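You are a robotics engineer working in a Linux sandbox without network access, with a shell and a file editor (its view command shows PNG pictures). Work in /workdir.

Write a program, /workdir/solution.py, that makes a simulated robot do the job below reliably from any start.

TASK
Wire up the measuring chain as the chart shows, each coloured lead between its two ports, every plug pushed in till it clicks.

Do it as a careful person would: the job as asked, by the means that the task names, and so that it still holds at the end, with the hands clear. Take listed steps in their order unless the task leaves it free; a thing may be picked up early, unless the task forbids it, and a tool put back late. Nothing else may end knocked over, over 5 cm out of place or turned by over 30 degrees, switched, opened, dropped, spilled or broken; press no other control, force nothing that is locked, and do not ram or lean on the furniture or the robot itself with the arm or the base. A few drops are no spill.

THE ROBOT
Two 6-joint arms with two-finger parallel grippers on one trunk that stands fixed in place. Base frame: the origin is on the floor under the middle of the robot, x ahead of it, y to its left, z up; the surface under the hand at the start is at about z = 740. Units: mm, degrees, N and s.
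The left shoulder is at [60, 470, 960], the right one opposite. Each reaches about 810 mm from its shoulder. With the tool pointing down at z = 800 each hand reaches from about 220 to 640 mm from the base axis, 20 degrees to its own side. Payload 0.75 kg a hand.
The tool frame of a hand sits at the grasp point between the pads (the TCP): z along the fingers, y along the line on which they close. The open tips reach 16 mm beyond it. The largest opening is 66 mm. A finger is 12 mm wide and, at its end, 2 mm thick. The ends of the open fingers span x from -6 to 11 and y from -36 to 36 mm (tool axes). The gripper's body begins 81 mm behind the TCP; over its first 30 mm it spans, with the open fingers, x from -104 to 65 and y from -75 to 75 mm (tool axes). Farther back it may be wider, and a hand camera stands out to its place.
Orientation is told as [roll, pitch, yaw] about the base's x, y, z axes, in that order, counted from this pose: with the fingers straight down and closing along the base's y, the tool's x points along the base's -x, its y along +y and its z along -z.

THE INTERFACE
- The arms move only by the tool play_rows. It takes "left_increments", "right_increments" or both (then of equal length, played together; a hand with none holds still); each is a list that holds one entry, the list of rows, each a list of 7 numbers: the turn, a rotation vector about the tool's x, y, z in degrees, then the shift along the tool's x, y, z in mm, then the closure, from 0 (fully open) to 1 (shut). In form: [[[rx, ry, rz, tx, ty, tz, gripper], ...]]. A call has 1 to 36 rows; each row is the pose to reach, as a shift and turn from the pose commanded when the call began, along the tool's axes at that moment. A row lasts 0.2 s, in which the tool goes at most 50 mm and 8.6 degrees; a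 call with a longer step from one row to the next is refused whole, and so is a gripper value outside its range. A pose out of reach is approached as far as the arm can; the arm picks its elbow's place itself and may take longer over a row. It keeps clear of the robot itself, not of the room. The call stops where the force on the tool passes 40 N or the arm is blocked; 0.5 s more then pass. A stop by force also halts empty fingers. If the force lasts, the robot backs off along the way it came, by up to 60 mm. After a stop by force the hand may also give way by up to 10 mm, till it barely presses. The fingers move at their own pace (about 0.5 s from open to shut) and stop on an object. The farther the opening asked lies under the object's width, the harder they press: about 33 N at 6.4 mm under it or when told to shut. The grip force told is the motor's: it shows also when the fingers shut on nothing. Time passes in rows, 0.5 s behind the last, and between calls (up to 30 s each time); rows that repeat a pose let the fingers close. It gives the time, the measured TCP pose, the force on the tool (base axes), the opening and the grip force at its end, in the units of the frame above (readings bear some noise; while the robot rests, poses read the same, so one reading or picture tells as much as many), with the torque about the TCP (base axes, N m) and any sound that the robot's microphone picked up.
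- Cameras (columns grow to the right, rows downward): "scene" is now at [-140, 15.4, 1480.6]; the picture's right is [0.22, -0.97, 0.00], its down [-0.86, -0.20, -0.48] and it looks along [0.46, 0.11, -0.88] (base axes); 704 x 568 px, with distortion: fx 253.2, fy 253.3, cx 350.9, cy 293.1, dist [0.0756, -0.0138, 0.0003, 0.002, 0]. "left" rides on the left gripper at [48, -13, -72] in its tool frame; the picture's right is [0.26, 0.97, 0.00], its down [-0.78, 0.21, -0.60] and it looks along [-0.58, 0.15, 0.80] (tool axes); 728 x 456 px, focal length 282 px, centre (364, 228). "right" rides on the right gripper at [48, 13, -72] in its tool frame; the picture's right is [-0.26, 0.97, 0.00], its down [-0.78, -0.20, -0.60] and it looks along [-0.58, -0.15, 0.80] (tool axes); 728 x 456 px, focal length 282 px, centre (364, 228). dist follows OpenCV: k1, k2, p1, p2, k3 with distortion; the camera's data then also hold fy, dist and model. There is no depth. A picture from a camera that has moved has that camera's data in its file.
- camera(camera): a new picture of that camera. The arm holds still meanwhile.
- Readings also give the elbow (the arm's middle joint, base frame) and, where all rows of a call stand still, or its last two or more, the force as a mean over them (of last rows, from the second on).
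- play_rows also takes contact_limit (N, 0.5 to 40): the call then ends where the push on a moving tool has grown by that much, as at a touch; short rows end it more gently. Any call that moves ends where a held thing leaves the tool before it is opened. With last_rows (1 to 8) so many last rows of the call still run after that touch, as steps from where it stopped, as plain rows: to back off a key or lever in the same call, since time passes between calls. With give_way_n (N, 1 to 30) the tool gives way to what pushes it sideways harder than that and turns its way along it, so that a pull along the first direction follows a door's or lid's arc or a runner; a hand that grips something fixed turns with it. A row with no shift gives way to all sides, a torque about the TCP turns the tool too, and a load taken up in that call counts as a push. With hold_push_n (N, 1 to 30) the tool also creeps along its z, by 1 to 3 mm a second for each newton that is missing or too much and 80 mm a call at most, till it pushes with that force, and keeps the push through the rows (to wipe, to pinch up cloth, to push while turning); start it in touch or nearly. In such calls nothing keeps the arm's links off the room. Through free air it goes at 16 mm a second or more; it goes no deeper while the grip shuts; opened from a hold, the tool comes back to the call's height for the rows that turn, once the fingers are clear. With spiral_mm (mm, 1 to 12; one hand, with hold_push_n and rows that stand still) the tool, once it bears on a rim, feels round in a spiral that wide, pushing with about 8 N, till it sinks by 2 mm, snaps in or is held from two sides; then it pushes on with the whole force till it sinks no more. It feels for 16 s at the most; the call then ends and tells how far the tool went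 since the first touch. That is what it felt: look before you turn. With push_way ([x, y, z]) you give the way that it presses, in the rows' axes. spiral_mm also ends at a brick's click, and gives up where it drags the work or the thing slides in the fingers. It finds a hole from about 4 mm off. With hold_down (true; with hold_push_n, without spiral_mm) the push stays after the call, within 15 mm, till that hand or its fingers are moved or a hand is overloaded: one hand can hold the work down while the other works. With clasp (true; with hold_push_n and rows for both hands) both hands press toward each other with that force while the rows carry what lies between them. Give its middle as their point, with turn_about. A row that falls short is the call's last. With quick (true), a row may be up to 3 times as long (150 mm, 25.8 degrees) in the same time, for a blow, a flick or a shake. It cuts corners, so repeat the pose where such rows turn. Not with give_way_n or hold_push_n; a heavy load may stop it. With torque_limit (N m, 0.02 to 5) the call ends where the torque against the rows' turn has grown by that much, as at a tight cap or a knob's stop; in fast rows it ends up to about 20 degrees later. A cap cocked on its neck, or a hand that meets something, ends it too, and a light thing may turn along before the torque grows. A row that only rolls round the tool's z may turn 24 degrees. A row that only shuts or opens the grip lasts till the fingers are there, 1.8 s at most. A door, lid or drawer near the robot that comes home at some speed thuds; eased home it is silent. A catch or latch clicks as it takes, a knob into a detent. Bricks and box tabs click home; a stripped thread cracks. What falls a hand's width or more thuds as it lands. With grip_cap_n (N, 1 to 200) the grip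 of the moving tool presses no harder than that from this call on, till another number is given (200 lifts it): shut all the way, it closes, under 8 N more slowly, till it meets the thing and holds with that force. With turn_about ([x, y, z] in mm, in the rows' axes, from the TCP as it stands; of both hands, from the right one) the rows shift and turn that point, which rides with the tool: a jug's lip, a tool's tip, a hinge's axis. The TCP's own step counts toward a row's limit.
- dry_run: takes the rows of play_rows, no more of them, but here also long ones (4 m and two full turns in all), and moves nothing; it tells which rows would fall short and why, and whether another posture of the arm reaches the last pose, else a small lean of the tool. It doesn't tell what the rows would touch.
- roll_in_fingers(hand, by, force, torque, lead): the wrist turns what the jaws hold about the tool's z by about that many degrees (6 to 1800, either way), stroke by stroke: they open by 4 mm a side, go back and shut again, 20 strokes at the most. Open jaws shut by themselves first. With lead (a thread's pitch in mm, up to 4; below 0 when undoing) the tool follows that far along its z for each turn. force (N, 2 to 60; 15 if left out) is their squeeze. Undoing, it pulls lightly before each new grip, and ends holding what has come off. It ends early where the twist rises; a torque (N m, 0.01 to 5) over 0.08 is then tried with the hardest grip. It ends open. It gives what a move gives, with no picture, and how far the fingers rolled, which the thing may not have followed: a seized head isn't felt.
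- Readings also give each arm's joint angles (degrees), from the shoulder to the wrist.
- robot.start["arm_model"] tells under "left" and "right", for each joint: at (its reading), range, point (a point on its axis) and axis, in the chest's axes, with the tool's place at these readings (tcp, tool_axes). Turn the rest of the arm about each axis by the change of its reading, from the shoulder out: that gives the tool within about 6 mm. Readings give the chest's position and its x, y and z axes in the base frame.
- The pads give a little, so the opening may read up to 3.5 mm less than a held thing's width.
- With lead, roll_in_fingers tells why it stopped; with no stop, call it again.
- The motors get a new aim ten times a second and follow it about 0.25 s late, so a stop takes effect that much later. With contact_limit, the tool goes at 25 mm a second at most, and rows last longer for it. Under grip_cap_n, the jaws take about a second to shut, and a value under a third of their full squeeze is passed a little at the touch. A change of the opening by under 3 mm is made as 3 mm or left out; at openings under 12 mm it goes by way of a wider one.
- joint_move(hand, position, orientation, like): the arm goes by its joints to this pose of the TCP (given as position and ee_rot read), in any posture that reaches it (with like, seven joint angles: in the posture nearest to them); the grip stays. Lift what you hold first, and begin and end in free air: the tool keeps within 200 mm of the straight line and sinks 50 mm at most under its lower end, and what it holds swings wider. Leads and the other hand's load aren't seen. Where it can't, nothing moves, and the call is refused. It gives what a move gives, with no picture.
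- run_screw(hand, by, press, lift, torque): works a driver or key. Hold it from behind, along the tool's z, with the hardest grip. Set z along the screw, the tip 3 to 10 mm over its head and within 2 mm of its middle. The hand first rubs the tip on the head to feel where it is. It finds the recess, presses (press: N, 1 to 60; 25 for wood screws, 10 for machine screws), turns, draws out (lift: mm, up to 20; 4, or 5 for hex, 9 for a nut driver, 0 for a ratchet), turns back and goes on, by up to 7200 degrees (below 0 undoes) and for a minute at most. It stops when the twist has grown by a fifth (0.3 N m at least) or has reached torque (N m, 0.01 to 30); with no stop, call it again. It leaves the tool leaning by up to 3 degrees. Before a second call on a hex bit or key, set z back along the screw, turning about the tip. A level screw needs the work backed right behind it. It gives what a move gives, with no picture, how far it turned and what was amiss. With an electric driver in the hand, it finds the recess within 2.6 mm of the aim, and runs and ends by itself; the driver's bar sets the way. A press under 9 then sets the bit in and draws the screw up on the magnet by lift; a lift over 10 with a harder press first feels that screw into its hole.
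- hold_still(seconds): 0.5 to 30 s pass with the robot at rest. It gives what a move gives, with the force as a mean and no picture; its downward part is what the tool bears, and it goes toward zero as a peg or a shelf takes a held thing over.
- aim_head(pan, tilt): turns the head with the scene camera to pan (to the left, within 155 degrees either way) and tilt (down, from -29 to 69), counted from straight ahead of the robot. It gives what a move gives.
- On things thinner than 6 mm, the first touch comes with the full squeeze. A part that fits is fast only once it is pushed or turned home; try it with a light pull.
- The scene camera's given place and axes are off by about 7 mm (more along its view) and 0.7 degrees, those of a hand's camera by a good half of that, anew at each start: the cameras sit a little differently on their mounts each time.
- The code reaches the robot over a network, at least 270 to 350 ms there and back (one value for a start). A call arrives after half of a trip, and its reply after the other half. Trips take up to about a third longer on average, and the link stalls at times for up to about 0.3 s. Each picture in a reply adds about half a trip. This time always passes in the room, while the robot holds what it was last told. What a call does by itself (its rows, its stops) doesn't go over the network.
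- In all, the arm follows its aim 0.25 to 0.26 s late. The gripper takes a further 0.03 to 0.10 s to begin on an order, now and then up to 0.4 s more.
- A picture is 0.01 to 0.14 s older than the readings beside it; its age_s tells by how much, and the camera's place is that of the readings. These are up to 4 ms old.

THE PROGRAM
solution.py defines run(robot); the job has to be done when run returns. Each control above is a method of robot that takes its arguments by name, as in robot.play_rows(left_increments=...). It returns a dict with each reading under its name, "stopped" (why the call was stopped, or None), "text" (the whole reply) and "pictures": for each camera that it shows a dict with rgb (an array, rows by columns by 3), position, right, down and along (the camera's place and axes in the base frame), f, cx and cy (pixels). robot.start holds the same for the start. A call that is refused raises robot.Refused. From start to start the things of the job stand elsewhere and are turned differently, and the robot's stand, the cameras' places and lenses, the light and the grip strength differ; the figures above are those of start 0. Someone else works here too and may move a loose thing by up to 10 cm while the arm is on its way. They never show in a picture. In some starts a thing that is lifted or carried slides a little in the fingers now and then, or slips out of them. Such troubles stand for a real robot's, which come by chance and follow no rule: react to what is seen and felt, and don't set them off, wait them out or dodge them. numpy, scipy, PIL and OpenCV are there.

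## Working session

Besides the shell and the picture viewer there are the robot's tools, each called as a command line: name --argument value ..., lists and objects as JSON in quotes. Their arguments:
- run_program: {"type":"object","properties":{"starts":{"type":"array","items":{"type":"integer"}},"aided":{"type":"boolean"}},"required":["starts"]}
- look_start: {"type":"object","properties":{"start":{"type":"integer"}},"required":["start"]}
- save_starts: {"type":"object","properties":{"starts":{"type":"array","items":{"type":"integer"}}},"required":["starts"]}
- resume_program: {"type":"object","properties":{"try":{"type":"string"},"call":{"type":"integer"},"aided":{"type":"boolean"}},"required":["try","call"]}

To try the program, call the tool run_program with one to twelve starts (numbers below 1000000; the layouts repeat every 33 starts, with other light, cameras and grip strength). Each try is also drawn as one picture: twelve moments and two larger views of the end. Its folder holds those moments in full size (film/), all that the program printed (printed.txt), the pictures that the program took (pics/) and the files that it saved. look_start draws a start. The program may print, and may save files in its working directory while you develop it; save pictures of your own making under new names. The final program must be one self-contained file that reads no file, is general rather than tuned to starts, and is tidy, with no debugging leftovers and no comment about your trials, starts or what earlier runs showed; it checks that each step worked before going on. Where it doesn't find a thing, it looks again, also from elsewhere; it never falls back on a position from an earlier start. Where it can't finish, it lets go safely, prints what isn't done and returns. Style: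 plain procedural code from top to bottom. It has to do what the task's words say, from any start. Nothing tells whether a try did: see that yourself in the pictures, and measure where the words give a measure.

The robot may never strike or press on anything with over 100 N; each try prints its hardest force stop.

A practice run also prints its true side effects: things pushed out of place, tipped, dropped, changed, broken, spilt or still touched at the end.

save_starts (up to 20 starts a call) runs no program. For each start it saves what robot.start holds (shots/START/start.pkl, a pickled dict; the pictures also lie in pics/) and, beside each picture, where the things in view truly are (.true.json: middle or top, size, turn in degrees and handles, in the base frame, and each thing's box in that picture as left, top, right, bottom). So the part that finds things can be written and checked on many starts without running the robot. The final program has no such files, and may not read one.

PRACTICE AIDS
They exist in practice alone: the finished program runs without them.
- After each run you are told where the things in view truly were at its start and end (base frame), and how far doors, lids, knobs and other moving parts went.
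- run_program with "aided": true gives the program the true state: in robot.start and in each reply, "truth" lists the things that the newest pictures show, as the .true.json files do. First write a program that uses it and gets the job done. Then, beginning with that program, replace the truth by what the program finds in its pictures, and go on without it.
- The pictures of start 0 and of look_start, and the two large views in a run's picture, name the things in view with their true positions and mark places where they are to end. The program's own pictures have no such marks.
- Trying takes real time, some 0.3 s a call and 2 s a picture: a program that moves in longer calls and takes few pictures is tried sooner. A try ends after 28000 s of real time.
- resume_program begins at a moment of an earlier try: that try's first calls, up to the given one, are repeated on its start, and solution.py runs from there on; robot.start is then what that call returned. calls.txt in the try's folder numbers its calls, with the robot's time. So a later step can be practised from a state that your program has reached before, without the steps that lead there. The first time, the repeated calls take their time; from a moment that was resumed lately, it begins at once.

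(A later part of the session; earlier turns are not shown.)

```bash
cd /workdir && sed -n 1,425p core.py
```

```text
"""Wire up the measuring chain: five coaxial leads, ten plugs, two arms."""
from contextlib import suppress
from itertools import combinations, permutations

import cv2
import numpy as np
from scipy.optimize import least_squares
from scipy.spatial.transform import Rotation

HANDS = ("left", "right")
SIDE = {"left": 1.0, "right": -1.0}

# The lengths of the arm's links, and the gripper's largest opening.
UPPER_ARM, FOREARM, HAND_LENGTH = 305.94, 300.0, 200.0
FULL_OPENING = 66.0

# Corners of a finger in tool axes, tip first; y counts from the pad's face.
FINGER = np.array([[x, y, z] for z, xs, ys in ((16, (-1.7, 8.5), (0, 2.2)), (-39.5, (-24, 18.5), (2, 18)),
                                               (-53.5, (-31, 25), (3, 24)), (-78, (-31, 21), (4, 24)))
                   for x in xs for y in ys], float)

# The instruments from left to right with their heights. The row's frame has its origin on the
# table in the middle of the front faces: x into the boxes, y to the left, z up.
TABLE_Z, TABLE_EDGE = 740.0, -270.0
BOXES = {"mains network": 122, "high pass filter": 80, "pulse limiter": 80,
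         "preamplifier": 85, "step attenuator": 82, "test receiver": 132}
BOX_PITCH, BOX_WIDTH = 140.0, 120.0
BOX_Y = {name: (2.5 - i) * BOX_PITCH for i, name in enumerate(BOXES)}
PORT_OFFSET, PORT_HEIGHT = 31.0, 42.0
PORTS = np.array([[0.0, y + side * PORT_OFFSET, PORT_HEIGHT] for y in BOX_Y.values() for side in (1, -1)])

# The chart: each lead runs from one instrument's OUTPUT (its right port) to another's INPUT (its left port).
CHART = {"red": ("mains network", "pulse limiter"), "yellow": ("pulse limiter", "high pass filter"),
         "green": ("high pass filter", "step attenuator"), "blue": ("step attenuator", "preamplifier"),
         "white": ("preamplifier", "test receiver")}
LEAD_PORTS = {colour: sorted([2 * list(BOXES).index(source) + 1, 2 * list(BOXES).index(sink)])
              for colour, (source, sink) in CHART.items()}

state = {}


# ---------------------------------------------------------------- geometry

def unit(v):
    return v / np.linalg.norm(v, axis=-1, keepdims=True)


def turn(axis, degrees):
    """Rotation about the x (0), y (1) or z (2) axis."""
    c, s = np.cos(np.radians(degrees)), np.sin(np.radians(degrees))
    j, k = (axis + 1) % 3, (axis + 2) % 3
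    matrix = np.eye(3)
    matrix[j, j], matrix[k, k], matrix[k, j], matrix[j, k] = c, c, s, -s
    return matrix


def tool_axes(yaw, lean, roll=0.0):
    """Axes of a tool that faces along yaw, its fingers leaning forward, rolled about that heading."""
    return turn(2, yaw) @ turn(0, roll) @ turn(1, -lean) @ np.diag([-1.0, 1.0, -1.0])


def from_rotvec(degrees):
    return cv2.Rodrigues(np.radians(np.asarray(degrees, float)))[0]


def to_rotvec(matrix):
    return Rotation.from_matrix(matrix).as_rotvec(degrees=True)


def shoulder(hand):
    return np.array([60.0, 470.0 * SIDE[hand], 960.0])


def forward(hand, q):
    """Place and axes of the tool at the joint angles q."""
    upper = turn(2, q[0]) @ turn(1, q[1])
    fore = upper @ turn(1, q[2])
    axes = fore @ turn(2, q[3]) @ turn(1, q[4]) @ turn(2, q[5])
    return shoulder(hand) + UPPER_ARM * upper[:, 2] + FOREARM * fore[:, 2] + HAND_LENGTH * axes[:, 2], axes


def inverse(hand, place, axes):
    """Joint angles, elbow up, that give this place and axes."""
    w = place - HAND_LENGTH * axes[:, 2] - shoulder(hand)
    bend = np.arccos(np.clip((w @ w - UPPER_ARM ** 2 - FOREARM ** 2) / (2 * UPPER_ARM * FOREARM), -1, 1))
    lift = np.arctan2(np.hypot(w[0], w[1]), w[2]) - np.arctan2(FOREARM * np.sin(bend), UPPER_ARM + FOREARM * np.cos(bend))
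    arm = np.degrees([np.arctan2(w[1], w[0]), lift, bend])
    m = (turn(2, arm[0]) @ turn(1, arm[1] + arm[2])).T @ axes
    wrist = np.degrees([np.arctan2(m[1, 2], m[0, 2]), np.arccos(np.clip(m[2, 2], -1, 1)), np.arctan2(m[2, 1], -m[2, 0])])
    return np.concatenate([arm, wrist])


def from_row(points, row=None):
    x, y, yaw = state["row"] if row is None else row
    return np.asarray(points, float) @ turn(2, yaw).T + [x, y, TABLE_Z]


def to_row(points):
    x, y, yaw = state["row"]
    return (np.asarray(points, float) - [x, y, TABLE_Z]) @ turn(2, yaw)


# ---------------------------------------------------------------- readings and pictures

def read_pose(hand):
    """Place and axes of the tool as the motors tell them."""
    roll, pitch, yaw = state["reply"][hand + "_ee_rot"]
    return np.array(state["reply"][hand + "_position"], float), turn(2, yaw) @ turn(1, pitch) @ turn(0, roll) @ tool_axes(0, 0)


def corrected(hand, joints, errors=None):
    """True place and axes of the tool at these motor angles.

    errors: six joint offsets, the camera's shift and turn on its mount, the shoulder's shift."""
    errors = state["errors"][hand] if errors is None else errors
    place, axes = forward(hand, joints + errors[:6])
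    return place + errors[12:], axes


def motor_angles(hand, place, axes):
    errors = state["errors"][hand]
    return inverse(hand, place - errors[12:], axes) - errors[:6]


def read_joints(hand):
    return inverse(hand, *read_pose(hand))


def true_pose(hand):
    return corrected(hand, read_joints(hand))


def picture_axes(picture):
    u, _, vt = np.linalg.svd(np.array([picture["right"], picture["down"], picture["along"]], float).T)
    return u @ vt


def camera_on_tool(hand, errors=None):
    errors = state["errors"][hand] if errors is None else errors
    place, axes = state["mount"][hand]
    return place + errors[6:9], from_rotvec(errors[9:12]) @ axes


def camera_pose(view, errors=None):
    """Place and axes of the camera that took a view."""
    if view["camera"] == "scene":
        return view["place"], view["axes"]
    place, axes = corrected(view["camera"], view["joints"], errors)
    offset, tilt = camera_on_tool(view["camera"], errors)
    return place + axes @ offset, axes @ tilt


def project(view, points, pose=None):
    """Pixels at which points appear; points behind the camera land far outside."""
    place, axes = camera_pose(view) if pose is None else pose
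    local = (points - place) @ axes
    flat = local[..., :2] / np.maximum(local[..., 2:], 1e-3)
    if view["dist"] is not None:
        r2 = np.minimum(np.sum(flat ** 2, axis=-1, keepdims=True), 4.0)
        flat = flat * (1 + view["dist"][0] * r2 + view["dist"][1] * r2 ** 2)
    return np.clip(flat * view["f"] + view["centre"], -3e4, 3e4)


def sample(image, pixels):
    """Values of an image at an array of pixel positions, zero outside it."""
    grid = np.asarray(pixels, np.float32)
    shape = grid.shape[:-1]
    grid = grid.reshape(-1, shape[-1], 2)
    parts = [cv2.remap(image, grid[i:i + 30000], None, cv2.INTER_LINEAR) for i in range(0, len(grid), 30000)]
    return np.concatenate(parts).reshape(shape + image.shape[2:])


def make_view(camera, picture):
    view = {"camera": camera, "rgb": np.asarray(picture["rgb"], np.uint8), "f": picture["f"], "dist": picture.get("dist"),
            "centre": np.array([picture["cx"], picture["cy"]]) - 0.5}
    if camera == "scene":
        view.update(place=np.array(picture["position"], float), axes=picture_axes(picture))
    else:
        view.update(joints=read_joints(camera), opening=state["reply"][camera + "_width"])
    return view


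def call(control, **arguments):
    """Use one of the robot's controls, keep its readings and count the clicks that it heard."""
    reply = getattr(state["robot"], control)(**arguments)
    if "left_position" in reply:
        state["reply"] = reply
    state["clicks"] += any(word in str(reply.get("heard")) for word in ("snap", "click"))
    return reply


def look(camera):
    return make_view(camera, call("camera", camera=camera)["pictures"][camera])


def begin(robot):
    state.clear()
    state.update(robot=robot, reply=robot.start, errors={}, mount={}, aim={}, goal={}, closure={}, grey={}, sightings=[],
                 clicks=0, seated=set(), doubtful=set(), clicked=set(), tugged=set(), presses=[], failures=[], shifts=[])
    for hand in HANDS:
        place, axes = read_pose(hand)
        picture = robot.start["pictures"].get(hand) or call("camera", camera=hand)["pictures"][hand]
        state["mount"][hand] = (axes.T @ (np.array(picture["position"]) - place), axes.T @ picture_axes(picture))
        state["errors"][hand] = np.zeros(15)
        state["aim"][hand] = (place, axes)
        state["goal"][hand] = np.zeros(6)
        state["goal"][hand] = present_pose(hand)
        state["closure"][hand] = 0.0


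# ---------------------------------------------------------------- keeping clear

def frame_points(corners, spacing=14.0):
    """Points along the edges of a solid with eight corners, ordered as nested loops over its three axes."""
    edges = [(i, i | bit) for i in range(8) for bit in (1, 2, 4) if not i & bit]
    return np.concatenate([np.linspace(corners[i], corners[j], int(np.linalg.norm(corners[i] - corners[j]) / spacing) + 2)
                           for i, j in edges])


def block_points(xs, ys, zs):
    return frame_points(np.array([[x, y, z] for x in xs for y in ys for z in zs], float))


FINGER_POINTS = np.concatenate([frame_points(FINGER[i:i + 8], 10.0) for i in (0, 4, 8)])
PALM_POINTS = np.concatenate([block_points((-31, 21), (-76, 76), (-110, -78)), block_points((-104, -30), (-22, 22), (-125, -84)),
                              block_points((-124, -60), (-22, 22), (-142, -100)), block_points((20, 65), (-26, 26), (-104, -76)),
                              block_points((-38, 38), (-42, 42), (-215, -110))])
STAND_EDGE, STAND_TOP = 160.0, 834.0


def finger_points(opening):
    points = FINGER_POINTS + [0, opening / 2, 0]
    return np.concatenate([points, points * [1, -1, 1]])


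def room_distance(points):
    """Distance of each point from the instruments, the plugs in them, the chart and the robot's stand."""
    local = to_row(points)
    number = np.clip(np.round(2.5 - local[..., 1] / BOX_PITCH), 0, 5).astype(int)
    distance = np.hypot(np.maximum(points[..., 0] - STAND_EDGE, 0), np.maximum(points[..., 2] - STAND_TOP, 0))
    for index in (number, np.maximum(number - 1, 0), np.minimum(number + 1, 5)):
        gaps = [-local[..., 0], np.abs(local[..., 1] - (2.5 - index) * BOX_PITCH) - BOX_WIDTH / 2,
                local[..., 2] - np.array(list(BOXES.values()))[index]]
        distance = np.minimum(distance, np.linalg.norm(np.maximum(gaps, 0), axis=0))
    for port in state["seated"]:
        offset = local - PORTS[port]
        offset[..., 0] = np.minimum(offset[..., 0] + 42, 0)
        distance = np.minimum(distance, np.linalg.norm(offset, axis=-1) - 8)
    return np.minimum(distance, 190 - local[..., 0])


def clearance(hand, joints, opening):
    """Least distance of the hand and the forearm from the fixed things; the fingers may come down to the table."""
    place, axes = corrected(hand, joints)
    palm = PALM_POINTS @ axes.T + place
    fingers = finger_points(opening) @ axes.T + place
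    elbow = shoulder(hand) + UPPER_ARM * (turn(2, joints[0]) @ turn(1, joints[1]))[:, 2]
    forearm = np.linspace(place - HAND_LENGTH * axes[:, 2], elbow, 8)
    place, axes = forward(hand, joints)
    believed = np.concatenate([PALM_POINTS, finger_points(FULL_OPENING)]) @ axes.T + place
    guard = np.maximum(believed[:, 0] - STAND_EDGE, believed[:, 2] - STAND_TOP).min() - 10
    return min(room_distance(np.concatenate([palm, fingers])).min(), palm[:, 2].min() - TABLE_Z - 20,
               room_distance(forearm).min() - 45, guard)


# ---------------------------------------------------------------- moving
# A pose is [x, y, z, yaw, lean, roll] of the true tool.

# How far each joint trails its aim through friction, and the range that is used (degrees).
LAG_RISING = np.array([0.28, 0.36, 0.45, 0.0, 0.0, 0.0])
LAG_FALLING = np.array([-0.24, -0.70, -0.32, 0.0, 0.0, 0.0])
JOINT_LOW = np.array([-150.0, -88.0, 16.0, -160.0, 16.0, -171.0])
JOINT_HIGH = np.array([150.0, 79.0, 163.0, 160.0, 122.0, 171.0])


def pose_joints(hand, pose):
    return motor_angles(hand, pose[:3], tool_axes(*pose[3:]))


def present_pose(hand):
    place, axes = true_pose(hand)
    yaw, roll, pitch = Rotation.from_matrix(axes @ tool_axes(0, 0)).as_euler("ZXY", degrees=True)
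    return np.array([*place, yaw + 360 * np.round((state["goal"][hand][3] - yaw) / 360), -pitch, roll])


def reachable(hand, pose, spare=0.0):
    q = pose_joints(hand, pose)
    return bool(np.all(q > JOINT_LOW + spare) and np.all(q < JOINT_HIGH - spare))


def play(hand, aims, closure=None, **options):
    """Send motor poses as rows; returns why the robot did not play them all, or None."""
    if closure is not None:
        state["closure"][hand] = closure
    for first in range(0, len(aims), 36):
        place, axes = state["aim"][hand]
        part = aims[first:first + 36]
        rows = [[*map(float, to_rotvec(axes.T @ a)), *map(float, axes.T @ (p - place)), float(state["closure"][hand])]
                for p, a in part]
        reply = call("play_rows", **{hand + "_increments": [rows]}, **options)
        state["aim"][hand] = part[-1]
        short = "out of reach" in reply["text"]
        if short or reply["stopped"]:
            state["aim"][hand] = read_pose(hand)
            if not reply["stopped"]:
                with suppress(state["robot"].Refused):
                    call("joint_move", hand=hand, position=reply[hand + "_position"], orientation=reply[hand + "_ee_rot"],
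                         like=reply[hand + "_joint angles"])
            state["goal"][hand] = present_pose(hand)
            return reply["stopped"] or "out of reach"
    return None


def straight_path(hand, poses, step, swing):
    """Joint angles along straight lines through the poses."""
    path = []
    for a, b in zip(poses, poses[1:]):
        count = int(np.ceil(max(np.linalg.norm(b[:3] - a[:3]) / step, np.sum(np.abs(b[3:] - a[3:])) / swing, 1)))
        path += [pose_joints(hand, a + (b - a) * k / count) for k in range(1, count + 1)]
    return path


def joint_path(hand, poses, step, swing):
    """Joint angles that change evenly from pose to pose."""
    path = []
    for a, b in zip(poses, poses[1:]):
        start, end = pose_joints(hand, a), pose_joints(hand, b)
        count = int(np.ceil(max(np.linalg.norm(b[:3] - a[:3]) / step, np.max(np.abs(end - start)) / swing, 1)))
        path += [start + (end - start) * k / count for k in range(1, count + 1)]
    return path


def play_joints(hand, path, rest=2, closure=None, **options):
    """Send joint angles as aims, with rows in between where a step is too long for one."""
    aims = [state["aim"][hand]]
    for joints in path:
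        (start, start_axes), (place, axes) = aims[-1], forward(hand, joints)
        rotvec = to_rotvec(start_axes.T @ axes)
        count = int(np.ceil(max(np.linalg.norm(place - start) / 48, np.linalg.norm(rotvec) / 8.3, 1)))
        aims += [(start + (place - start) * k / count, start_axes @ from_rotvec(rotvec * k / count)) for k in range(1, count + 1)]
    return play(hand, aims[1:] + aims[-1:] * rest, closure, **options)


def aimed_joints(hand):
    return inverse(hand, *state["aim"][hand])


def follow(hand, path, **options):
    """Go along joint angles, each joint aiming ahead by what friction holds it back."""
    follower = read_joints(hand)
    lag = np.clip(aimed_joints(hand) - follower, 1.6 * LAG_FALLING, 1.6 * LAG_RISING)
    aims = []
    for joints in path:
        lag = np.where(joints - follower > 0.06, np.maximum(lag, LAG_RISING),
                       np.where(joints - follower < -0.06, np.minimum(lag, LAG_FALLING), lag))
        follower = np.where(np.abs(joints - follower) > 0.06, joints, follower)
        aims.append(joints + lag)
    return play_joints(hand, aims, **options)


def move(hand, *poses, step=30.0, swing=7.0, route=straight_path, **options):
    poses = [state["goal"][hand]] + [np.array(pose, float) for pose in poses]
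    state["goal"][hand] = poses[-1]
    return follow(hand, route(hand, poses, step, swing), **options)


def run_in(hand, start, end, point, tolerance):
    """Run from start to end until a point of the tool arrives on that line; returns how far the joints have to aim ahead."""
    first, last = pose_joints(hand, start), pose_joints(hand, end)
    way = unit(end[:3] - start[:3])
    lag = np.where(last > first, LAG_RISING, LAG_FALLING)
    slack = np.where(last > first, LAG_FALLING, LAG_RISING) - lag
    state["goal"][hand] = end
    for _ in range(4):
        back = np.linspace(aimed_joints(hand), first + lag + slack, 5)[1:]
        if play_joints(hand, [*back, back[-1], *(np.linspace(first, last, 7)[1:] + lag)]):
            return None
        place, axes = true_pose(hand)
        miss = place + axes @ point - end[:3] - tool_axes(*end[3:]) @ point
        lag = lag + 0.7 * (last - read_joints(hand))
        if np.linalg.norm(np.cross(miss, way)) < tolerance and abs(miss @ way) < 2:
            break
    return lag


def is_clear(hand, poses, opening, margin, route=straight_path):
    """Whether the arm can go through the poses in one posture, keeping that margin from the fixed things."""
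    if not all(reachable(hand, pose, 2) for pose in poses):
        return False
    path = np.array([pose_joints(hand, poses[0])] + route(hand, poses, 25, 10))
    if np.any(path < JOINT_LOW) or np.any(path > JOINT_HIGH) or np.any(np.abs(np.diff(path, axis=0)) > 30):
        return False
    return all(clearance(hand, joints, opening) > margin for joints in path)


def raised(pose, height):
    return pose + [0, 0, height, 0, 0, 0]


def travel(hand, pose, **options):
    """Take the empty hand to a pose well above the table, if need be by way of a higher one."""
    start = state["goal"][hand]
    ways = [[pose]] + [[row_pose(-170, y * SIDE[hand] - state["row"][1], 230, yaw, 10), pose]
                       for y in (200, 350) for yaw in (0, pose[3])]
    for margin in (25, 10, 0):
        for way in ways:
            low = min(forward(hand, joints)[0][2] for joints in joint_path(hand, [start] + way, 40, 15))
            if low > min(start[2], pose[2]) - 30 and is_clear(hand, [start] + way, FULL_OPENING / 2, margin, joint_path):
                return move(hand, *way, route=joint_path, step=40, **options)
    return move(hand, *ways[1], route=joint_path, **options)


def set_grip(hand, opening):
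    return play(hand, [state["aim"][hand]] * 2, 1 - opening / FULL_OPENING)


def row_pose(x, y, z, yaw, lean, roll=0.0):
    return np.array([*from_row([x, y, z]), yaw + state["row"][2], lean, roll])


def parking_pose(hand):
    return np.array([270.0, 440.0 * SIDE[hand], 1010.0, -20.0 * SIDE[hand], 10.0, 0.0])


# ---------------------------------------------------------------- the instruments and their ports
```

```bash
cd /workdir && sed -n 1000,1455p core.py
```

```text
    """Picture the whole table with both hands, which end out of each other's way."""
    views = []
    for hand in sorted(HANDS, key=lambda hand: state["goal"][hand][1] * SIDE[hand]):
        for distance, y, *rest in SCAN_VIEWS:
            travel(hand, survey_pose(hand, distance, y + aside, *rest), closure=0.0, rest=3)
            views.append(look(hand))
    return views


def lead_picture(view, colour):
    """For each pixel of a view: how well it shows this lead over the table, and whether it could."""
    if colour not in view:
        valid = open_table(view)
        share = colour_share({"image": balanced(view), "valid": valid > 0}, colour)
        view[colour] = np.dstack([cv2.GaussianBlur(share, (0, 0), 1.2), valid])
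    return view[colour]


CORD_STEP, LONGEST_CORD = 6.0, 660.0
CORD_BENDS = np.array([[yaw, pitch] for yaw in (-24, -14, -6, 0, 6, 14, 24) for pitch in (-9, 0, 9)], float)


def trace_cord(table, colour, start):
    """Points [x, y, z, yaw, pitch] along a cord in space, from a point on it, as far as the views agree on it."""
    poses = [camera_pose(view) for view in table["views"]]
    paths, scores = np.array([[start + [0, 0, 0, yaw, 0]] for yaw in (-15, 0, 15)]), np.zeros(3)
    best, best_score = [], 0.0
    while paths.shape[1] * CORD_STEP < LONGEST_CORD and scores.max() > best_score - 1.6:
        angles = np.clip(paths[:, -1, None, 3:] + CORD_BENDS, [-np.inf, -36], [np.inf, 36])
        yaw, pitch = np.radians(angles).transpose(2, 0, 1)
        ways = np.dstack([np.cos(yaw) * np.cos(pitch), np.sin(yaw) * np.cos(pitch), np.sin(pitch)])
        points = paths[:, -1, None, :3] + CORD_STEP * ways
        angles[..., 1] *= points[..., 2] > TABLE_Z + CORD_RADIUS
        points[..., 2] = np.maximum(points[..., 2], TABLE_Z + CORD_RADIUS)
        shown = sum(sample(lead_picture(view, colour), project(view, points, pose))
                    * (300 / np.linalg.norm(points - pose[0], axis=2, keepdims=True)) ** 2
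                    for view, pose in zip(table["views"], poses))
        aloft = np.interp(points[..., 2] - TABLE_Z, (3, 15, 60, 90), (0, 0.06, 0.12, 1))
        gains = (shown[..., 0] / (shown[..., 1] + 0.02)) ** 1.5 - 0.3 - aloft - np.sum((CORD_BENDS / [70, 50]) ** 2, axis=1)
        totals, steps = (scores[:, None] + gains).ravel(), np.dstack([points, angles]).reshape(-1, 5)
        order = np.argsort(-totals)
        kept = order[np.sort(np.unique(np.round(steps[order] / [2, 2, 2, 12, 12]), axis=0, return_index=True)[1])[:120]]
        paths, scores = np.concatenate([paths[kept // len(CORD_BENDS)], steps[kept, None]], axis=1), totals[kept]
        if scores[0] > best_score:
            best, best_score = list(paths[0, 1:]), scores[0]
            if to_row(best[-1][:3])[0] < TABLE_EDGE + 6 and np.cos(np.radians(best[-1][3])) < -0.5:
                break
    return best


def reverse(point):
    return point * [1, 1, 1, 1, -1] + [0, 0, 0, 180, 0]


def cord_of(table, colour, plug):
    """The cord that leads away from a plug."""
    return trace_cord(table, colour, reverse(plug) + [*CONE_END * heading(plug), 0, 0])


# ---------------------------------------------------------------- choosing what to do
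# A grip tells the hand, its target (a plug or a place on a cord), and how the tool is turned from the target's heading.

STIFFNESS = np.array([77.0, 288.0, 284.0, 50.0, 110.0, 30.0])
HARDEST_PUSH, MOST_WIND_UP = 28.0, 6.9
LOOK_GAP, SEATED_GAP = 28.0, SLEEVE_END - PIN_END
PLUGGING_LEANS = (32, 26, 38, 20, 14, 8)


def grip_point(lean, roll, opening, radius):
    """Where, in tool axes, the middle of a lying thing is when the lower fingertip is just above the table."""
    axes = tool_axes(0, lean)
    tip = FINGER[:4] @ axes.T
    depth = (radius - 1.3 - (opening / 2 + 1) * abs(np.sin(np.radians(roll)))) / np.cos(np.radians(roll))
    return axes.T @ [tip[:, 0].mean() - 0.5, 0, tip[:, 2].min() + depth]


def tool_pose(place, point, yaw, lean, roll):
    """The pose that brings a point of the tool to a place."""
    return np.array([*(place - tool_axes(yaw, lean, roll) @ point), yaw, lean, roll])


def grip_pose(grip, target):
    return tool_pose(target[:3], grip["point"], target[3] + grip["turned"], grip["lean"], grip["roll"])


def plugging_pose(place, held, roll, gap):
    """The pose in which a held plug points straight at the port at this place, its pin that far from the face."""
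    point, way = held
    axes = tool_axes(state["row"][2], np.degrees(np.arctan2(way[2], -way[0])), roll)
    inward = turn(2, state["row"][2])[:, 0]
    axes = from_rotvec(np.degrees(np.cross(axes @ way, inward))) @ axes
    yaw, roll, pitch = Rotation.from_matrix(axes @ tool_axes(0, 0)).as_euler("ZXY", degrees=True)
    return tool_pose(place - gap * inward, point + PIN_END * way, yaw, -pitch, roll)


def ideal_hold(point, lean):
    return point, tool_axes(0, lean)[0]


def wind_up(hand, joints, point):
    """How far the aims of the soft joints have to lead for each newton that a point of the tool pushes into the row."""
    def depth(q):
        place, axes = corrected(hand, q)
        return to_row(place + axes @ point)[0]
    levers = np.array([depth(joints + 0.01 * axis) - depth(joints) for axis in np.eye(6)]) / np.radians(0.01) / 1000
    return np.degrees(levers / STIFFNESS)


def plugging_ways(port):
    """For each hand and lean that can push a plug into a port: the cost and the roll."""
    ways = {}
    for hand in HANDS:
        for lean in PLUGGING_LEANS:
            held = ideal_hold(grip_point(lean, 0, 0, BODY_RADIUS), lean)
            for roll in (0, 12, -12, 24, -24):
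                poses = [plugging_pose(from_row(PORTS[port]), held, roll, gap) for gap in (LOOK_GAP + 10, SEATED_GAP)]
                joints = pose_joints(hand, poses[1])
                pushed = joints + HARDEST_PUSH * wind_up(hand, joints, held[0])
                spare = min(np.min(joints - JOINT_LOW), np.min(JOINT_HIGH - joints))
                can_push = np.all((pushed > JOINT_LOW) & (pushed < JOINT_HIGH))
                if spare > 4 and abs(joints[3]) < 100 and can_push and is_clear(hand, poses, 26, 6):
                    cost = 0.04 * abs(lean - 32) + 0.03 * abs(roll) + 0.06 * max(22 - spare, 0) + abs(joints[3]) / 200
                    ways[hand, lean] = min(ways.get((hand, lean), (np.inf, 0)), (cost, roll))
    return ways


def finger_room(table, colour, target, turned, radius):
    """The opening for a grip on a target, and a cost for what lies in the fingers' way."""
    along, aside = np.meshgrid(np.arange(-7.0, 8, 2), np.arange(-22.0, 22.5))
    points = target[:3] + np.dstack([along, aside, 0 * along]) @ turn(2, target[3] + turned).T
    off_axis = np.abs(np.cross(points - target[:3], heading(target))[..., 2])
    others = np.max([on_map(table, table["shares"][other], points) for other in CHART if other != colour], axis=0)
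    beside = (on_map(table, table["taken"], points) > 0.6) & (off_axis > radius + 3.5) & (not is_raised(target, radius))
    blocked = np.sum((others > 0.6) | beside, axis=1) >= 2
    slant = np.radians(turned)
    width = radius / abs(np.cos(slant)) + 7 * abs(np.tan(slant))
    room = np.min(np.abs(aside[blocked, 0]), initial=23) - width
    return 2 * (width + np.clip(room - 4.5, 2.6, 5.6)), np.interp(room, (0, 3, 7, 10.5), (9, 3, 0.6, 0))


def make_grips(table, colour, target, radius, turns, leans, rolls):
    """All grips of these kinds within reach, with their costs."""
    grips, blame = [], 15 if radius == BODY_RADIUS else 30
    for turned in turns:
        depth = radius
        if radius == CORD_RADIUS and is_raised(target, radius):
            depth = min(target[2] - TABLE_Z, 8 if turned % 180 else 20)
        widest, cost = finger_room(table, colour, target, turned, radius)
        for hand, lean, roll in ((hand, lean, roll) for hand in HANDS for lean in leans for roll in rolls):
            opening = widest if roll == 0 else min(widest, 2 * radius + 7 + 8 * abs(np.sin(np.radians(turned))))
            grip = {"hand": hand, "colour": colour, "target": target, "radius": radius, "turned": turned, "lean": lean,
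                    "roll": roll, "opening": opening, "point": grip_point(lean, roll, opening, depth)}
            failed = sum(1.0 + 1.5 * (hand == old["hand"] and abs(lean - old["lean"]) < 10) for old in state["failures"]
                         if old["colour"] == colour and np.linalg.norm(old["target"][:2] - target[:2]) < blame)
            grip["cost"] = cost + failed + 0.11 * abs(roll) + 2 * abs(np.sin(np.radians(turned)))
            if reachable(hand, grip_pose(grip, target), 5):
                grips.append(grip)
    return grips


def can_take(grip, target, margin):
    pose = grip_pose(grip, target)
    return is_clear(grip["hand"], [pose, raised(pose, 45)], grip["opening"], margin)


def carry_route(hand, start, ends, high=False):
    """Poses that take a held plug from the table to the ends, over whatever is in the way, or None.

    From high up its cord runs more easily through under other leads."""
    swing = (ends[0][3] - start[3] + 180) % 360 - 180
    for swing in [swing] + [swing - 360 * np.sign(swing)] * int(abs(swing) > 120):
        turned = [end + [0, 0, 0, start[3] + swing - ends[0][3], 0, 0] for end in ends]
        for lift in (130, 95, 62, 45) if high else (62, 45, 95, 130):
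            route = [raised(start, lift), raised(turned[0], max(start[2] + lift - turned[0][2], 0))] + turned
            if is_clear(hand, route[:2], 14, 8) and is_clear(hand, route[1:], 14, 3) and reachable(hand, raised(start, lift / 2)):
                return route
    return None


def looking_poses(hand, port, held, roll):
    """The way to where the camera sees the port between the fingers."""
    aside = plugging_pose(from_row(PORTS[port] - [0, 8 * SIDE[hand], 0]), held, roll, LOOK_GAP)
    return [raised(plugging_pose(from_row(PORTS[port]), held, roll, LOOK_GAP + 18), 18), aside]


def plan_plugging(table, colour, plug, port, ways):
    """The best grip that takes a plug straight to its port, or None."""
    grips = [grip for grip in make_grips(table, colour, plug, BODY_RADIUS, [0], PLUGGING_LEANS, (0, 7, -7, 13, -13))
             if (grip["hand"], grip["lean"]) in ways]
    for grip in grips:
        cost, grip["plugging roll"] = ways[grip["hand"], grip["lean"]]
        grip.update(cost=grip["cost"] + cost, port=port)
    for grip in sorted(grips, key=lambda grip: grip["cost"]):
        ends = looking_poses(grip["hand"], port, ideal_hold(grip["point"], grip["lean"]), grip["plugging roll"])
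        if can_take(grip, plug, 5) and carry_route(grip["hand"], grip_pose(grip, plug), ends):
            return grip
    return None


def resting_places(table, origin, port, hanging):
    """Places [x, y, z, yaw, 0] on the table for the end of a lead, their headings and their costs.

    An end that hangs over the table's edge is drawn up towards the instruments;
    any other goes where it is handy for the next grip."""
    x, y, yaw = np.array([[x, y, yaw] for x in range(-200, -70, 20) for y in range(-425, 426, 25)
                          for yaw in range(-120, 121, 20)], float).T
    places = np.column_stack([from_row(np.column_stack([x, y, 0 * x + BODY_RADIUS])), yaw + state["row"][2], 0 * x])
    ways = np.stack([np.cos(np.radians(places[:, 3])), np.sin(np.radians(places[:, 3]))], axis=1)
    lengthwise = places[:, None, :2] + ways[:, None] * np.array([-35.0, -15, 0, 15, 28])[:, None]
    space = on_map(table, table["space"], lengthwise).min(axis=1)
    crowding = np.interp(space, (0, 15, 40), (5, 2, 0))
    if hanging:
        start = to_row(origin[:3])[1]
        side = np.sign(PORTS[port, 1] - start)
        return places, ways, (crowding / 2 - (x + 80) / 15 + np.maximum(180 - side * (y - start), 0) / 25
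                              + np.abs(yaw - 60 * side) / 60)
    distance = np.linalg.norm(places[:, :2] - origin[:2], axis=1)
    overhang = np.maximum(TABLE_EDGE + 20 - x + 100 * ways[:, 0], 0)
    return places, ways, (crowding + distance / 250 + 9 * (distance < 30) + np.abs(y - PORTS[port, 1]) / 400
                          + np.abs(yaw) / 300 + overhang / 10 + np.abs((places[:, 3] - origin[3] + 180) % 360 - 180) / 250
                          + np.maximum(290 - places[:, 0], 0) / 20)


def cord_needed(plug, points, ways):
    """The length of cord that it takes from a plug in its port to these points, arriving along these ways."""
    chords = points - (plug[:3] + CONE_END * heading(plug))[:2]
    bends = np.arccos(np.clip([unit(chords) @ -heading(plug)[:2], np.sum(unit(chords) * ways, axis=1)], -1, 1))
    return np.linalg.norm(chords, axis=1) + 35 * np.sum(bends - np.sin(bends), axis=0)


def easy_to_plug(plug, ways):
    """Whether a hand could take a plug from there to its port, even if it comes to lie a little askew."""
    for (hand, lean), (cost, _) in ways.items():
        point = grip_point(lean, 0, 0, BODY_RADIUS)
        poses = [tool_pose(plug[:3], point, plug[3] + askew, lean, 0) for askew in (0, 25, -25)]
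        if cost < min(ways.values())[0] + 0.6 and all(reachable(hand, pose, 8) for pose in poses):
            if all(clearance(hand, pose_joints(hand, pose), 26) > 12 for pose in poses):
                return True
    return False


def shifts_of(colour):
    return [old for old in state["shifts"] if old["colour"] == colour]


def shifting_grips(table, colour, plug, cord):
    """Grips on a plug and on the cord that leads away from it, best first; trail is the length from the grip to the plug."""
    grips = []
    if plug is not None:
        grips = make_grips(table, colour, plug, BODY_RADIUS, (0, 180, 25, -25, 155, -155),
                           (0, 15, -15, 30, -30), (0, 8, -8, 15, -15))
    for number in range(2, min(len(cord), 45), 3):
        for grip in make_grips(table, colour, reverse(cord[number]), CORD_RADIUS, (0, 180, 40, -40, 140, -140),
                               (0, 20, -20, 40, -40), [0]):
            cost = grip["cost"] + 2 + number / 12 + np.interp(cord[number][2] - TABLE_Z, (15, 45), (0, 3))
            grips.append(dict(grip, cost=cost, trail=CORD_STEP * (number + 1) - CONE_END))
    for grip in grips:
        twist = abs(pose_joints(grip["hand"], grip_pose(grip, grip["target"]))[3])
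        grip["cost"] += 2 + 0.01 * abs(grip["lean"] - 15) + 0.3 * (abs(grip["turned"]) > 90) + max(twist - 70, 0) / 40
    return sorted(grips, key=lambda grip: grip["cost"])


def plan_shift(table, colour, plug, cord, port, plugging, hoist=0):
    """The best way to lay or drag a plug to where it can be taken better, or None; hoist is a height to pass on the way.

    Where the plug has sprung back from earlier shifts, other places are tried."""
    origin = reverse(cord[0]) if plug is None else plug
    hanging = plug is None and to_row(origin[:3])[0] < TABLE_EDGE + 25
    length = CORD_STEP * len(cord)
    if plug is not None:
        length = max(length - 45, np.ptp(PORTS[LEAD_PORTS[colour], 1]) + 120)
    places, ways, costs = resting_places(table, origin, port, hanging)
    vain = [old for old in shifts_of(colour) if np.linalg.norm(old["origin"][:2] - origin[:2]) < 40]
    costs = costs + sum(4.0 * (np.linalg.norm(places[:, :2] - old["place"][:2], axis=1) < 70) for old in vain)
    travels = places[:, :2] - origin[:2]
    onward = np.sum(unit(travels) * ways, axis=1)
    easy, best, tried = {}, None, 0
    for grip in shifting_grips(table, colour, plug, cord):
        if tried == 30 or (best is not None and grip["cost"] + 0.3 > best["cost"]):
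            break
        if not can_take(grip, grip["target"], 5):
            continue
        tried += 1
        hand, trail = grip["hand"], grip.get("trail", 0)
        spots = np.column_stack([places[:, :2] - trail * ways * (not hanging), 0 * costs + TABLE_Z + grip["radius"] + 1.5])
        against = (1 + onward) * (trail - 45) / 8 if trail > 45 else (1 - onward) * np.linalg.norm(travels, axis=1) / 70
        cost = costs + against * (not hanging) + 20 * np.any(np.abs(to_row(spots)[:, :2] + [145, 0]) > [95, 450], axis=1)
        for anchor in seated_plugs(colour):
            cost = cost + np.interp(cord_needed(anchor, spots[:, :2], ways) + trail - length, (-110, 0, 40), (0, 2.5, 20))
        order = np.argsort(cost)[:min(900, np.sum(cost < 12))]
        routes = 0
        choices = [(number, True) for number in order if not hanging] + [(number, False) for number in order if trail]
        for number, strict in choices:
            total = grip["cost"] + 0.3 * cost[number] + 2 * (not strict and not hanging)
            if routes == 6 or (best is not None and total > best["cost"]):
                continue
            yaw = places[number, 3] + (grip["turned"] if trail > 45 else 180 * (abs(grip["turned"]) > 90))
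            end = tool_pose(spots[number], grip_point(grip["lean"], 0, grip["opening"], grip["radius"]), yaw, grip["lean"], 0)
            if not reachable(hand, end, 6):
                continue
            if strict and number not in easy:
                easy[number] = easy_to_plug(places[number], plugging)
            if (not strict or easy[number]) and clearance(hand, pose_joints(hand, end), 26) > 10:
                routes += 1
                top = np.array([*from_row([TABLE_EDGE + 40, to_row((origin + places[number])[:3] / 2)[1], hoist]), *end[3:]])
                via = [top] if hoist else []
                if carry_route(hand, grip_pose(grip, grip["target"]), via + [end]):
                    best = dict(grip, cost=total, port=port, via=via, end=end, origin=origin, place=places[number])
    return best and dict(best, cost=best["cost"] + len(vain))


def hanging_cord(table, colour):
    """The cord from where it leaves the table's front edge, if it does so just once."""
    x, y = np.meshgrid(TABLE_EDGE + np.arange(3.0, 10, 2), np.arange(-540.0, 560))
    points = from_row(np.dstack([x, y, 0 * x + CORD_RADIUS]))
    crossings = np.flatnonzero(on_map(table, table["shares"][colour], points).mean(axis=1) > 0.45)
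    if len(crossings) < 3 or np.ptp(crossings) > 40:
        return []
    seed = points[int(np.median(crossings)), 1]
    return max((trace_cord(table, colour, np.array([*seed, yaw, 0])) for yaw in (0, 35, -35, 65, -65)), key=len)


def lost_end(table, colour):
    """The cord from that end of a lead whose plug cannot be made out."""
    cord = hanging_cord(table, colour)
    if len(cord) >= 8:
        return cord
    known = seated_plugs(colour) + [plug for _, plug in table["plugs"][colour]]
    cord = cord_of(table, colour, known[0]) if known else []
    if CORD_STEP * len(cord) < 0.8 * np.ptp(PORTS[LEAD_PORTS[colour], 1]):
        thick = cv2.blur(table["shares"][colour], (5, 5)) * (np.arange(MAP_SIZE[0]) < MAP_SIZE[0] - 80)
        thickest = np.unravel_index(cv2.GaussianBlur(thick, (0, 0), 3).argmax(), thick.shape)[::-1]
        seed = np.array([*(thickest + table["corner"]), TABLE_Z + CORD_RADIUS, 0, 0])
        cords = [cord] + [trace_cord(table, colour, seed + [0, 0, 0, yaw, 0]) for yaw in range(0, 360, 45)]
        cord = max((cord for cord in cords if cord and all(np.linalg.norm(cord[-1][:2] - plug[:2]) > 60 for plug in known)),
                   key=len, default=[])
    if cord and to_row(cord[-1][:3])[0] > TABLE_EDGE + 25:
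        cord = cord[:-4]
    return [reverse(point) for point in cord[::-1]]


def pairings(table, colour):
    """Which loose plug may go to which port, as (cost, plug, port).

    The cord stays free of loops if the right plug goes right,
    and on the table if the plug that has farther to go is the first."""
    ports = open_ports(colour)
    plugs = [plug for _, plug in table["plugs"][colour]][:len(ports)]
    if not plugs:
        return [(3.0, None, ports[-1])]
    if len(ports) == 1:
        return [(0.0, plugs[0], ports[0])]
    if shifts_of(colour):
        place, port = (shifts_of(colour)[-1][key] for key in ("place", "port"))
        plugs.sort(key=lambda plug: np.linalg.norm(plug[:2] - place[:2]))
        if len(plugs) == 2 or np.linalg.norm(plugs[0][:2] - place[:2]) < 90:
            return [(0.0, plugs[0], port), (12.0, (plugs + [None])[1], sum(ports) - port)]
    costs = (8.0, 0.0) if to_row(plugs[0][:3])[1] > PORTS[ports, 1].mean() else (0.0, 8.0)
    if len(plugs) == 1:
        cord = [reverse(plugs[0])] + cord_of(table, colour, plugs[0])
        plugs.insert(int(cord[-1][3] - cord[0][3] > 60), None)
    else:
        plugs.sort(key=lambda plug, way=heading(plugs[0]) + heading(plugs[1]): np.cross(plug[:3], way)[2])
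    return [(cost + 2 * any(plug is None for plug in plugs), plug, port) for cost, plug, port in zip(costs, plugs, ports)]


def plan_hoisting(table, colour):
    """For a loose lead that is draped over an instrument, a grip that lifts it off; else None."""
    plugs = [plug for _, plug in table["plugs"][colour] if to_row(plug[:3])[0] > -150]
    if len(plugs) < 2 or len(open_ports(colour)) < 2 or sum(old["colour"] == colour for old in state["failures"]) > 3:
        return None
    cords = [cord_of(table, colour, plug) for plug in plugs]
    mostly_hidden = CORD_STEP * sum(map(len, cords)) < np.ptp(PORTS[LEAD_PORTS[colour], 1])
    if not (mostly_hidden and all(cord and to_row(cord[-1][:3])[0] > -30 for cord in cords)):
        return None
    port = min(pairings(table, colour), key=lambda pairing: pairing[0])[2]
    nearest_first = np.argsort([abs(to_row(cord[-1][:3])[1] - PORTS[port, 1]) for cord in cords])
    grips = (plan_shift(table, colour, plugs[number], [], port, plugging_ways(port), hoist)
             for number in nearest_first for hoist in (360, 300, 240))
    return next((grip for grip in grips if grip is not None), None)


def inside_loop(colour, points):
    """About how far points lie inside the loop that a plugged-in lead makes over the table."""
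    left, right = PORTS[LEAD_PORTS[colour], 1]
    x, y, _ = to_row(points).T
    return 120 * (1 - np.hypot(np.maximum(-x - 40, 0) / 150, (2 * y - left - right) / (left - right)))


def hindrance(table, first, second):
    """What the first lead's loop costs the second lead.

    The two may end linked as in a chain, and a plug may lie right under that cord. What the loop
    fences in or covers has to be drawn out of it, which is hardest close to the instruments."""
    plugs = np.reshape([plug[:3] for _, plug in table["plugs"][second]], (-1, 3))
    depths = inside_loop(first, plugs)
    inside = np.clip(0.5 + depths / 70, 0, 1)
    spans = PORTS[[LEAD_PORTS[first], LEAD_PORTS[second]], 1]
    gap = max(spans[:, 1].max() - spans[:, 0].min(), 0)
    linked = inside.max(initial=0) * (1 - inside.min(initial=1)) * (3 + gap / 8)
    cord = np.insert(np.argwhere(table["shares"][second] > 0.6)[:, ::-1] + table["corner"], 2, TABLE_Z, axis=1)
    covered = np.sum(np.clip(0.5 + inside_loop(first, cord) / 70, 0, 1)) / max(len(cord), 1)
    weight = np.interp(to_row(plugs)[:, 0].max(initial=-130), (-130, -50), (1.5, 5))
    return linked + 1.5 * np.sum(np.maximum(1 - np.abs(depths) / 40, 0)) + 2 * inside.sum() + weight * covered


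def opening_costs(table):
    """For each loose lead, the hindrances of the best order that begins with it."""
    loose = [colour for colour in CHART if len(open_ports(colour)) == 2]
    costs = {pair: hindrance(table, *pair) for pair in permutations(loose, 2)}
    orders = {order: sum(costs[pair] for pair in combinations(order, 2)) for order in permutations(loose)}
    return {colour: min(cost for order, cost in orders.items() if order[0] == colour) - min(orders.values()) for colour in loose}


def plan_pressing(port):
    """A grip on a plug that is in its port but may not be home, or None."""
    colour = next(colour for colour in CHART if port in LEAD_PORTS[colour])
    ways = sorted(plugging_ways(port).items(), key=lambda way: way[1][0])
    grips = [{"hand": hand, "colour": colour, "target": seated_plug(port) - [2, 0, 1, 0, 0], "radius": BODY_RADIUS, "turned": 0,
              "lean": lean, "roll": roll, "opening": 34.0, "point": grip_point(lean, 0, 0, BODY_RADIUS), "port": port,
              "plugging roll": roll} for (hand, lean), (_, roll) in ways]
    grips = [grip for grip in grips if can_take(grip, grip["target"], 2)]
    return grips[state["presses"].count(port) % len(grips)] if grips else None


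def choose_grip(table):
    """The next thing to do: free a draped lead, finish one that is begun, or begin the one that hinders the others least."""
    for colour in CHART:
        grip = plan_hoisting(table, colour)
        if grip is not None:
            return grip
    tasks, opening = [], opening_costs(table)
    for colour in CHART:
        if open_ports(colour):
            begun = len(open_ports(colour)) == 1 or shifts_of(colour)
            base = -12 if begun else min(4 * opening[colour], 12 + opening[colour] / 4)
            base += 0.5 * sum(old["colour"] == colour for old in state["failures"])
            tasks += [(base + cost, colour, plug, port) for cost, plug, port in pairings(table, colour)]
    best, least = None, np.inf
    for cost, colour, plug, port in sorted(tasks, key=lambda task: task[0]):
        if cost >= least:
            break
        ways = plugging_ways(port)
        grip = plan_plugging(table, colour, plug, port, ways) if plug is not None else None
        if ways and (grip is None or grip["cost"] > 2.5) and cost + 2 < least:
            cord = lost_end(table, colour) if plug is None else cord_of(table, colour, plug)
            shift = plan_shift(table, colour, plug, cord, port, ways) if plug is not None or cord else None
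            if shift is not None and (grip is None or shift["cost"] < grip["cost"]):
                grip = shift
        if grip is not None and cost + grip["cost"] < least:
            best, least = grip, cost + grip["cost"]
    return best


# ---------------------------------------------------------------- taking, laying and plugging
```

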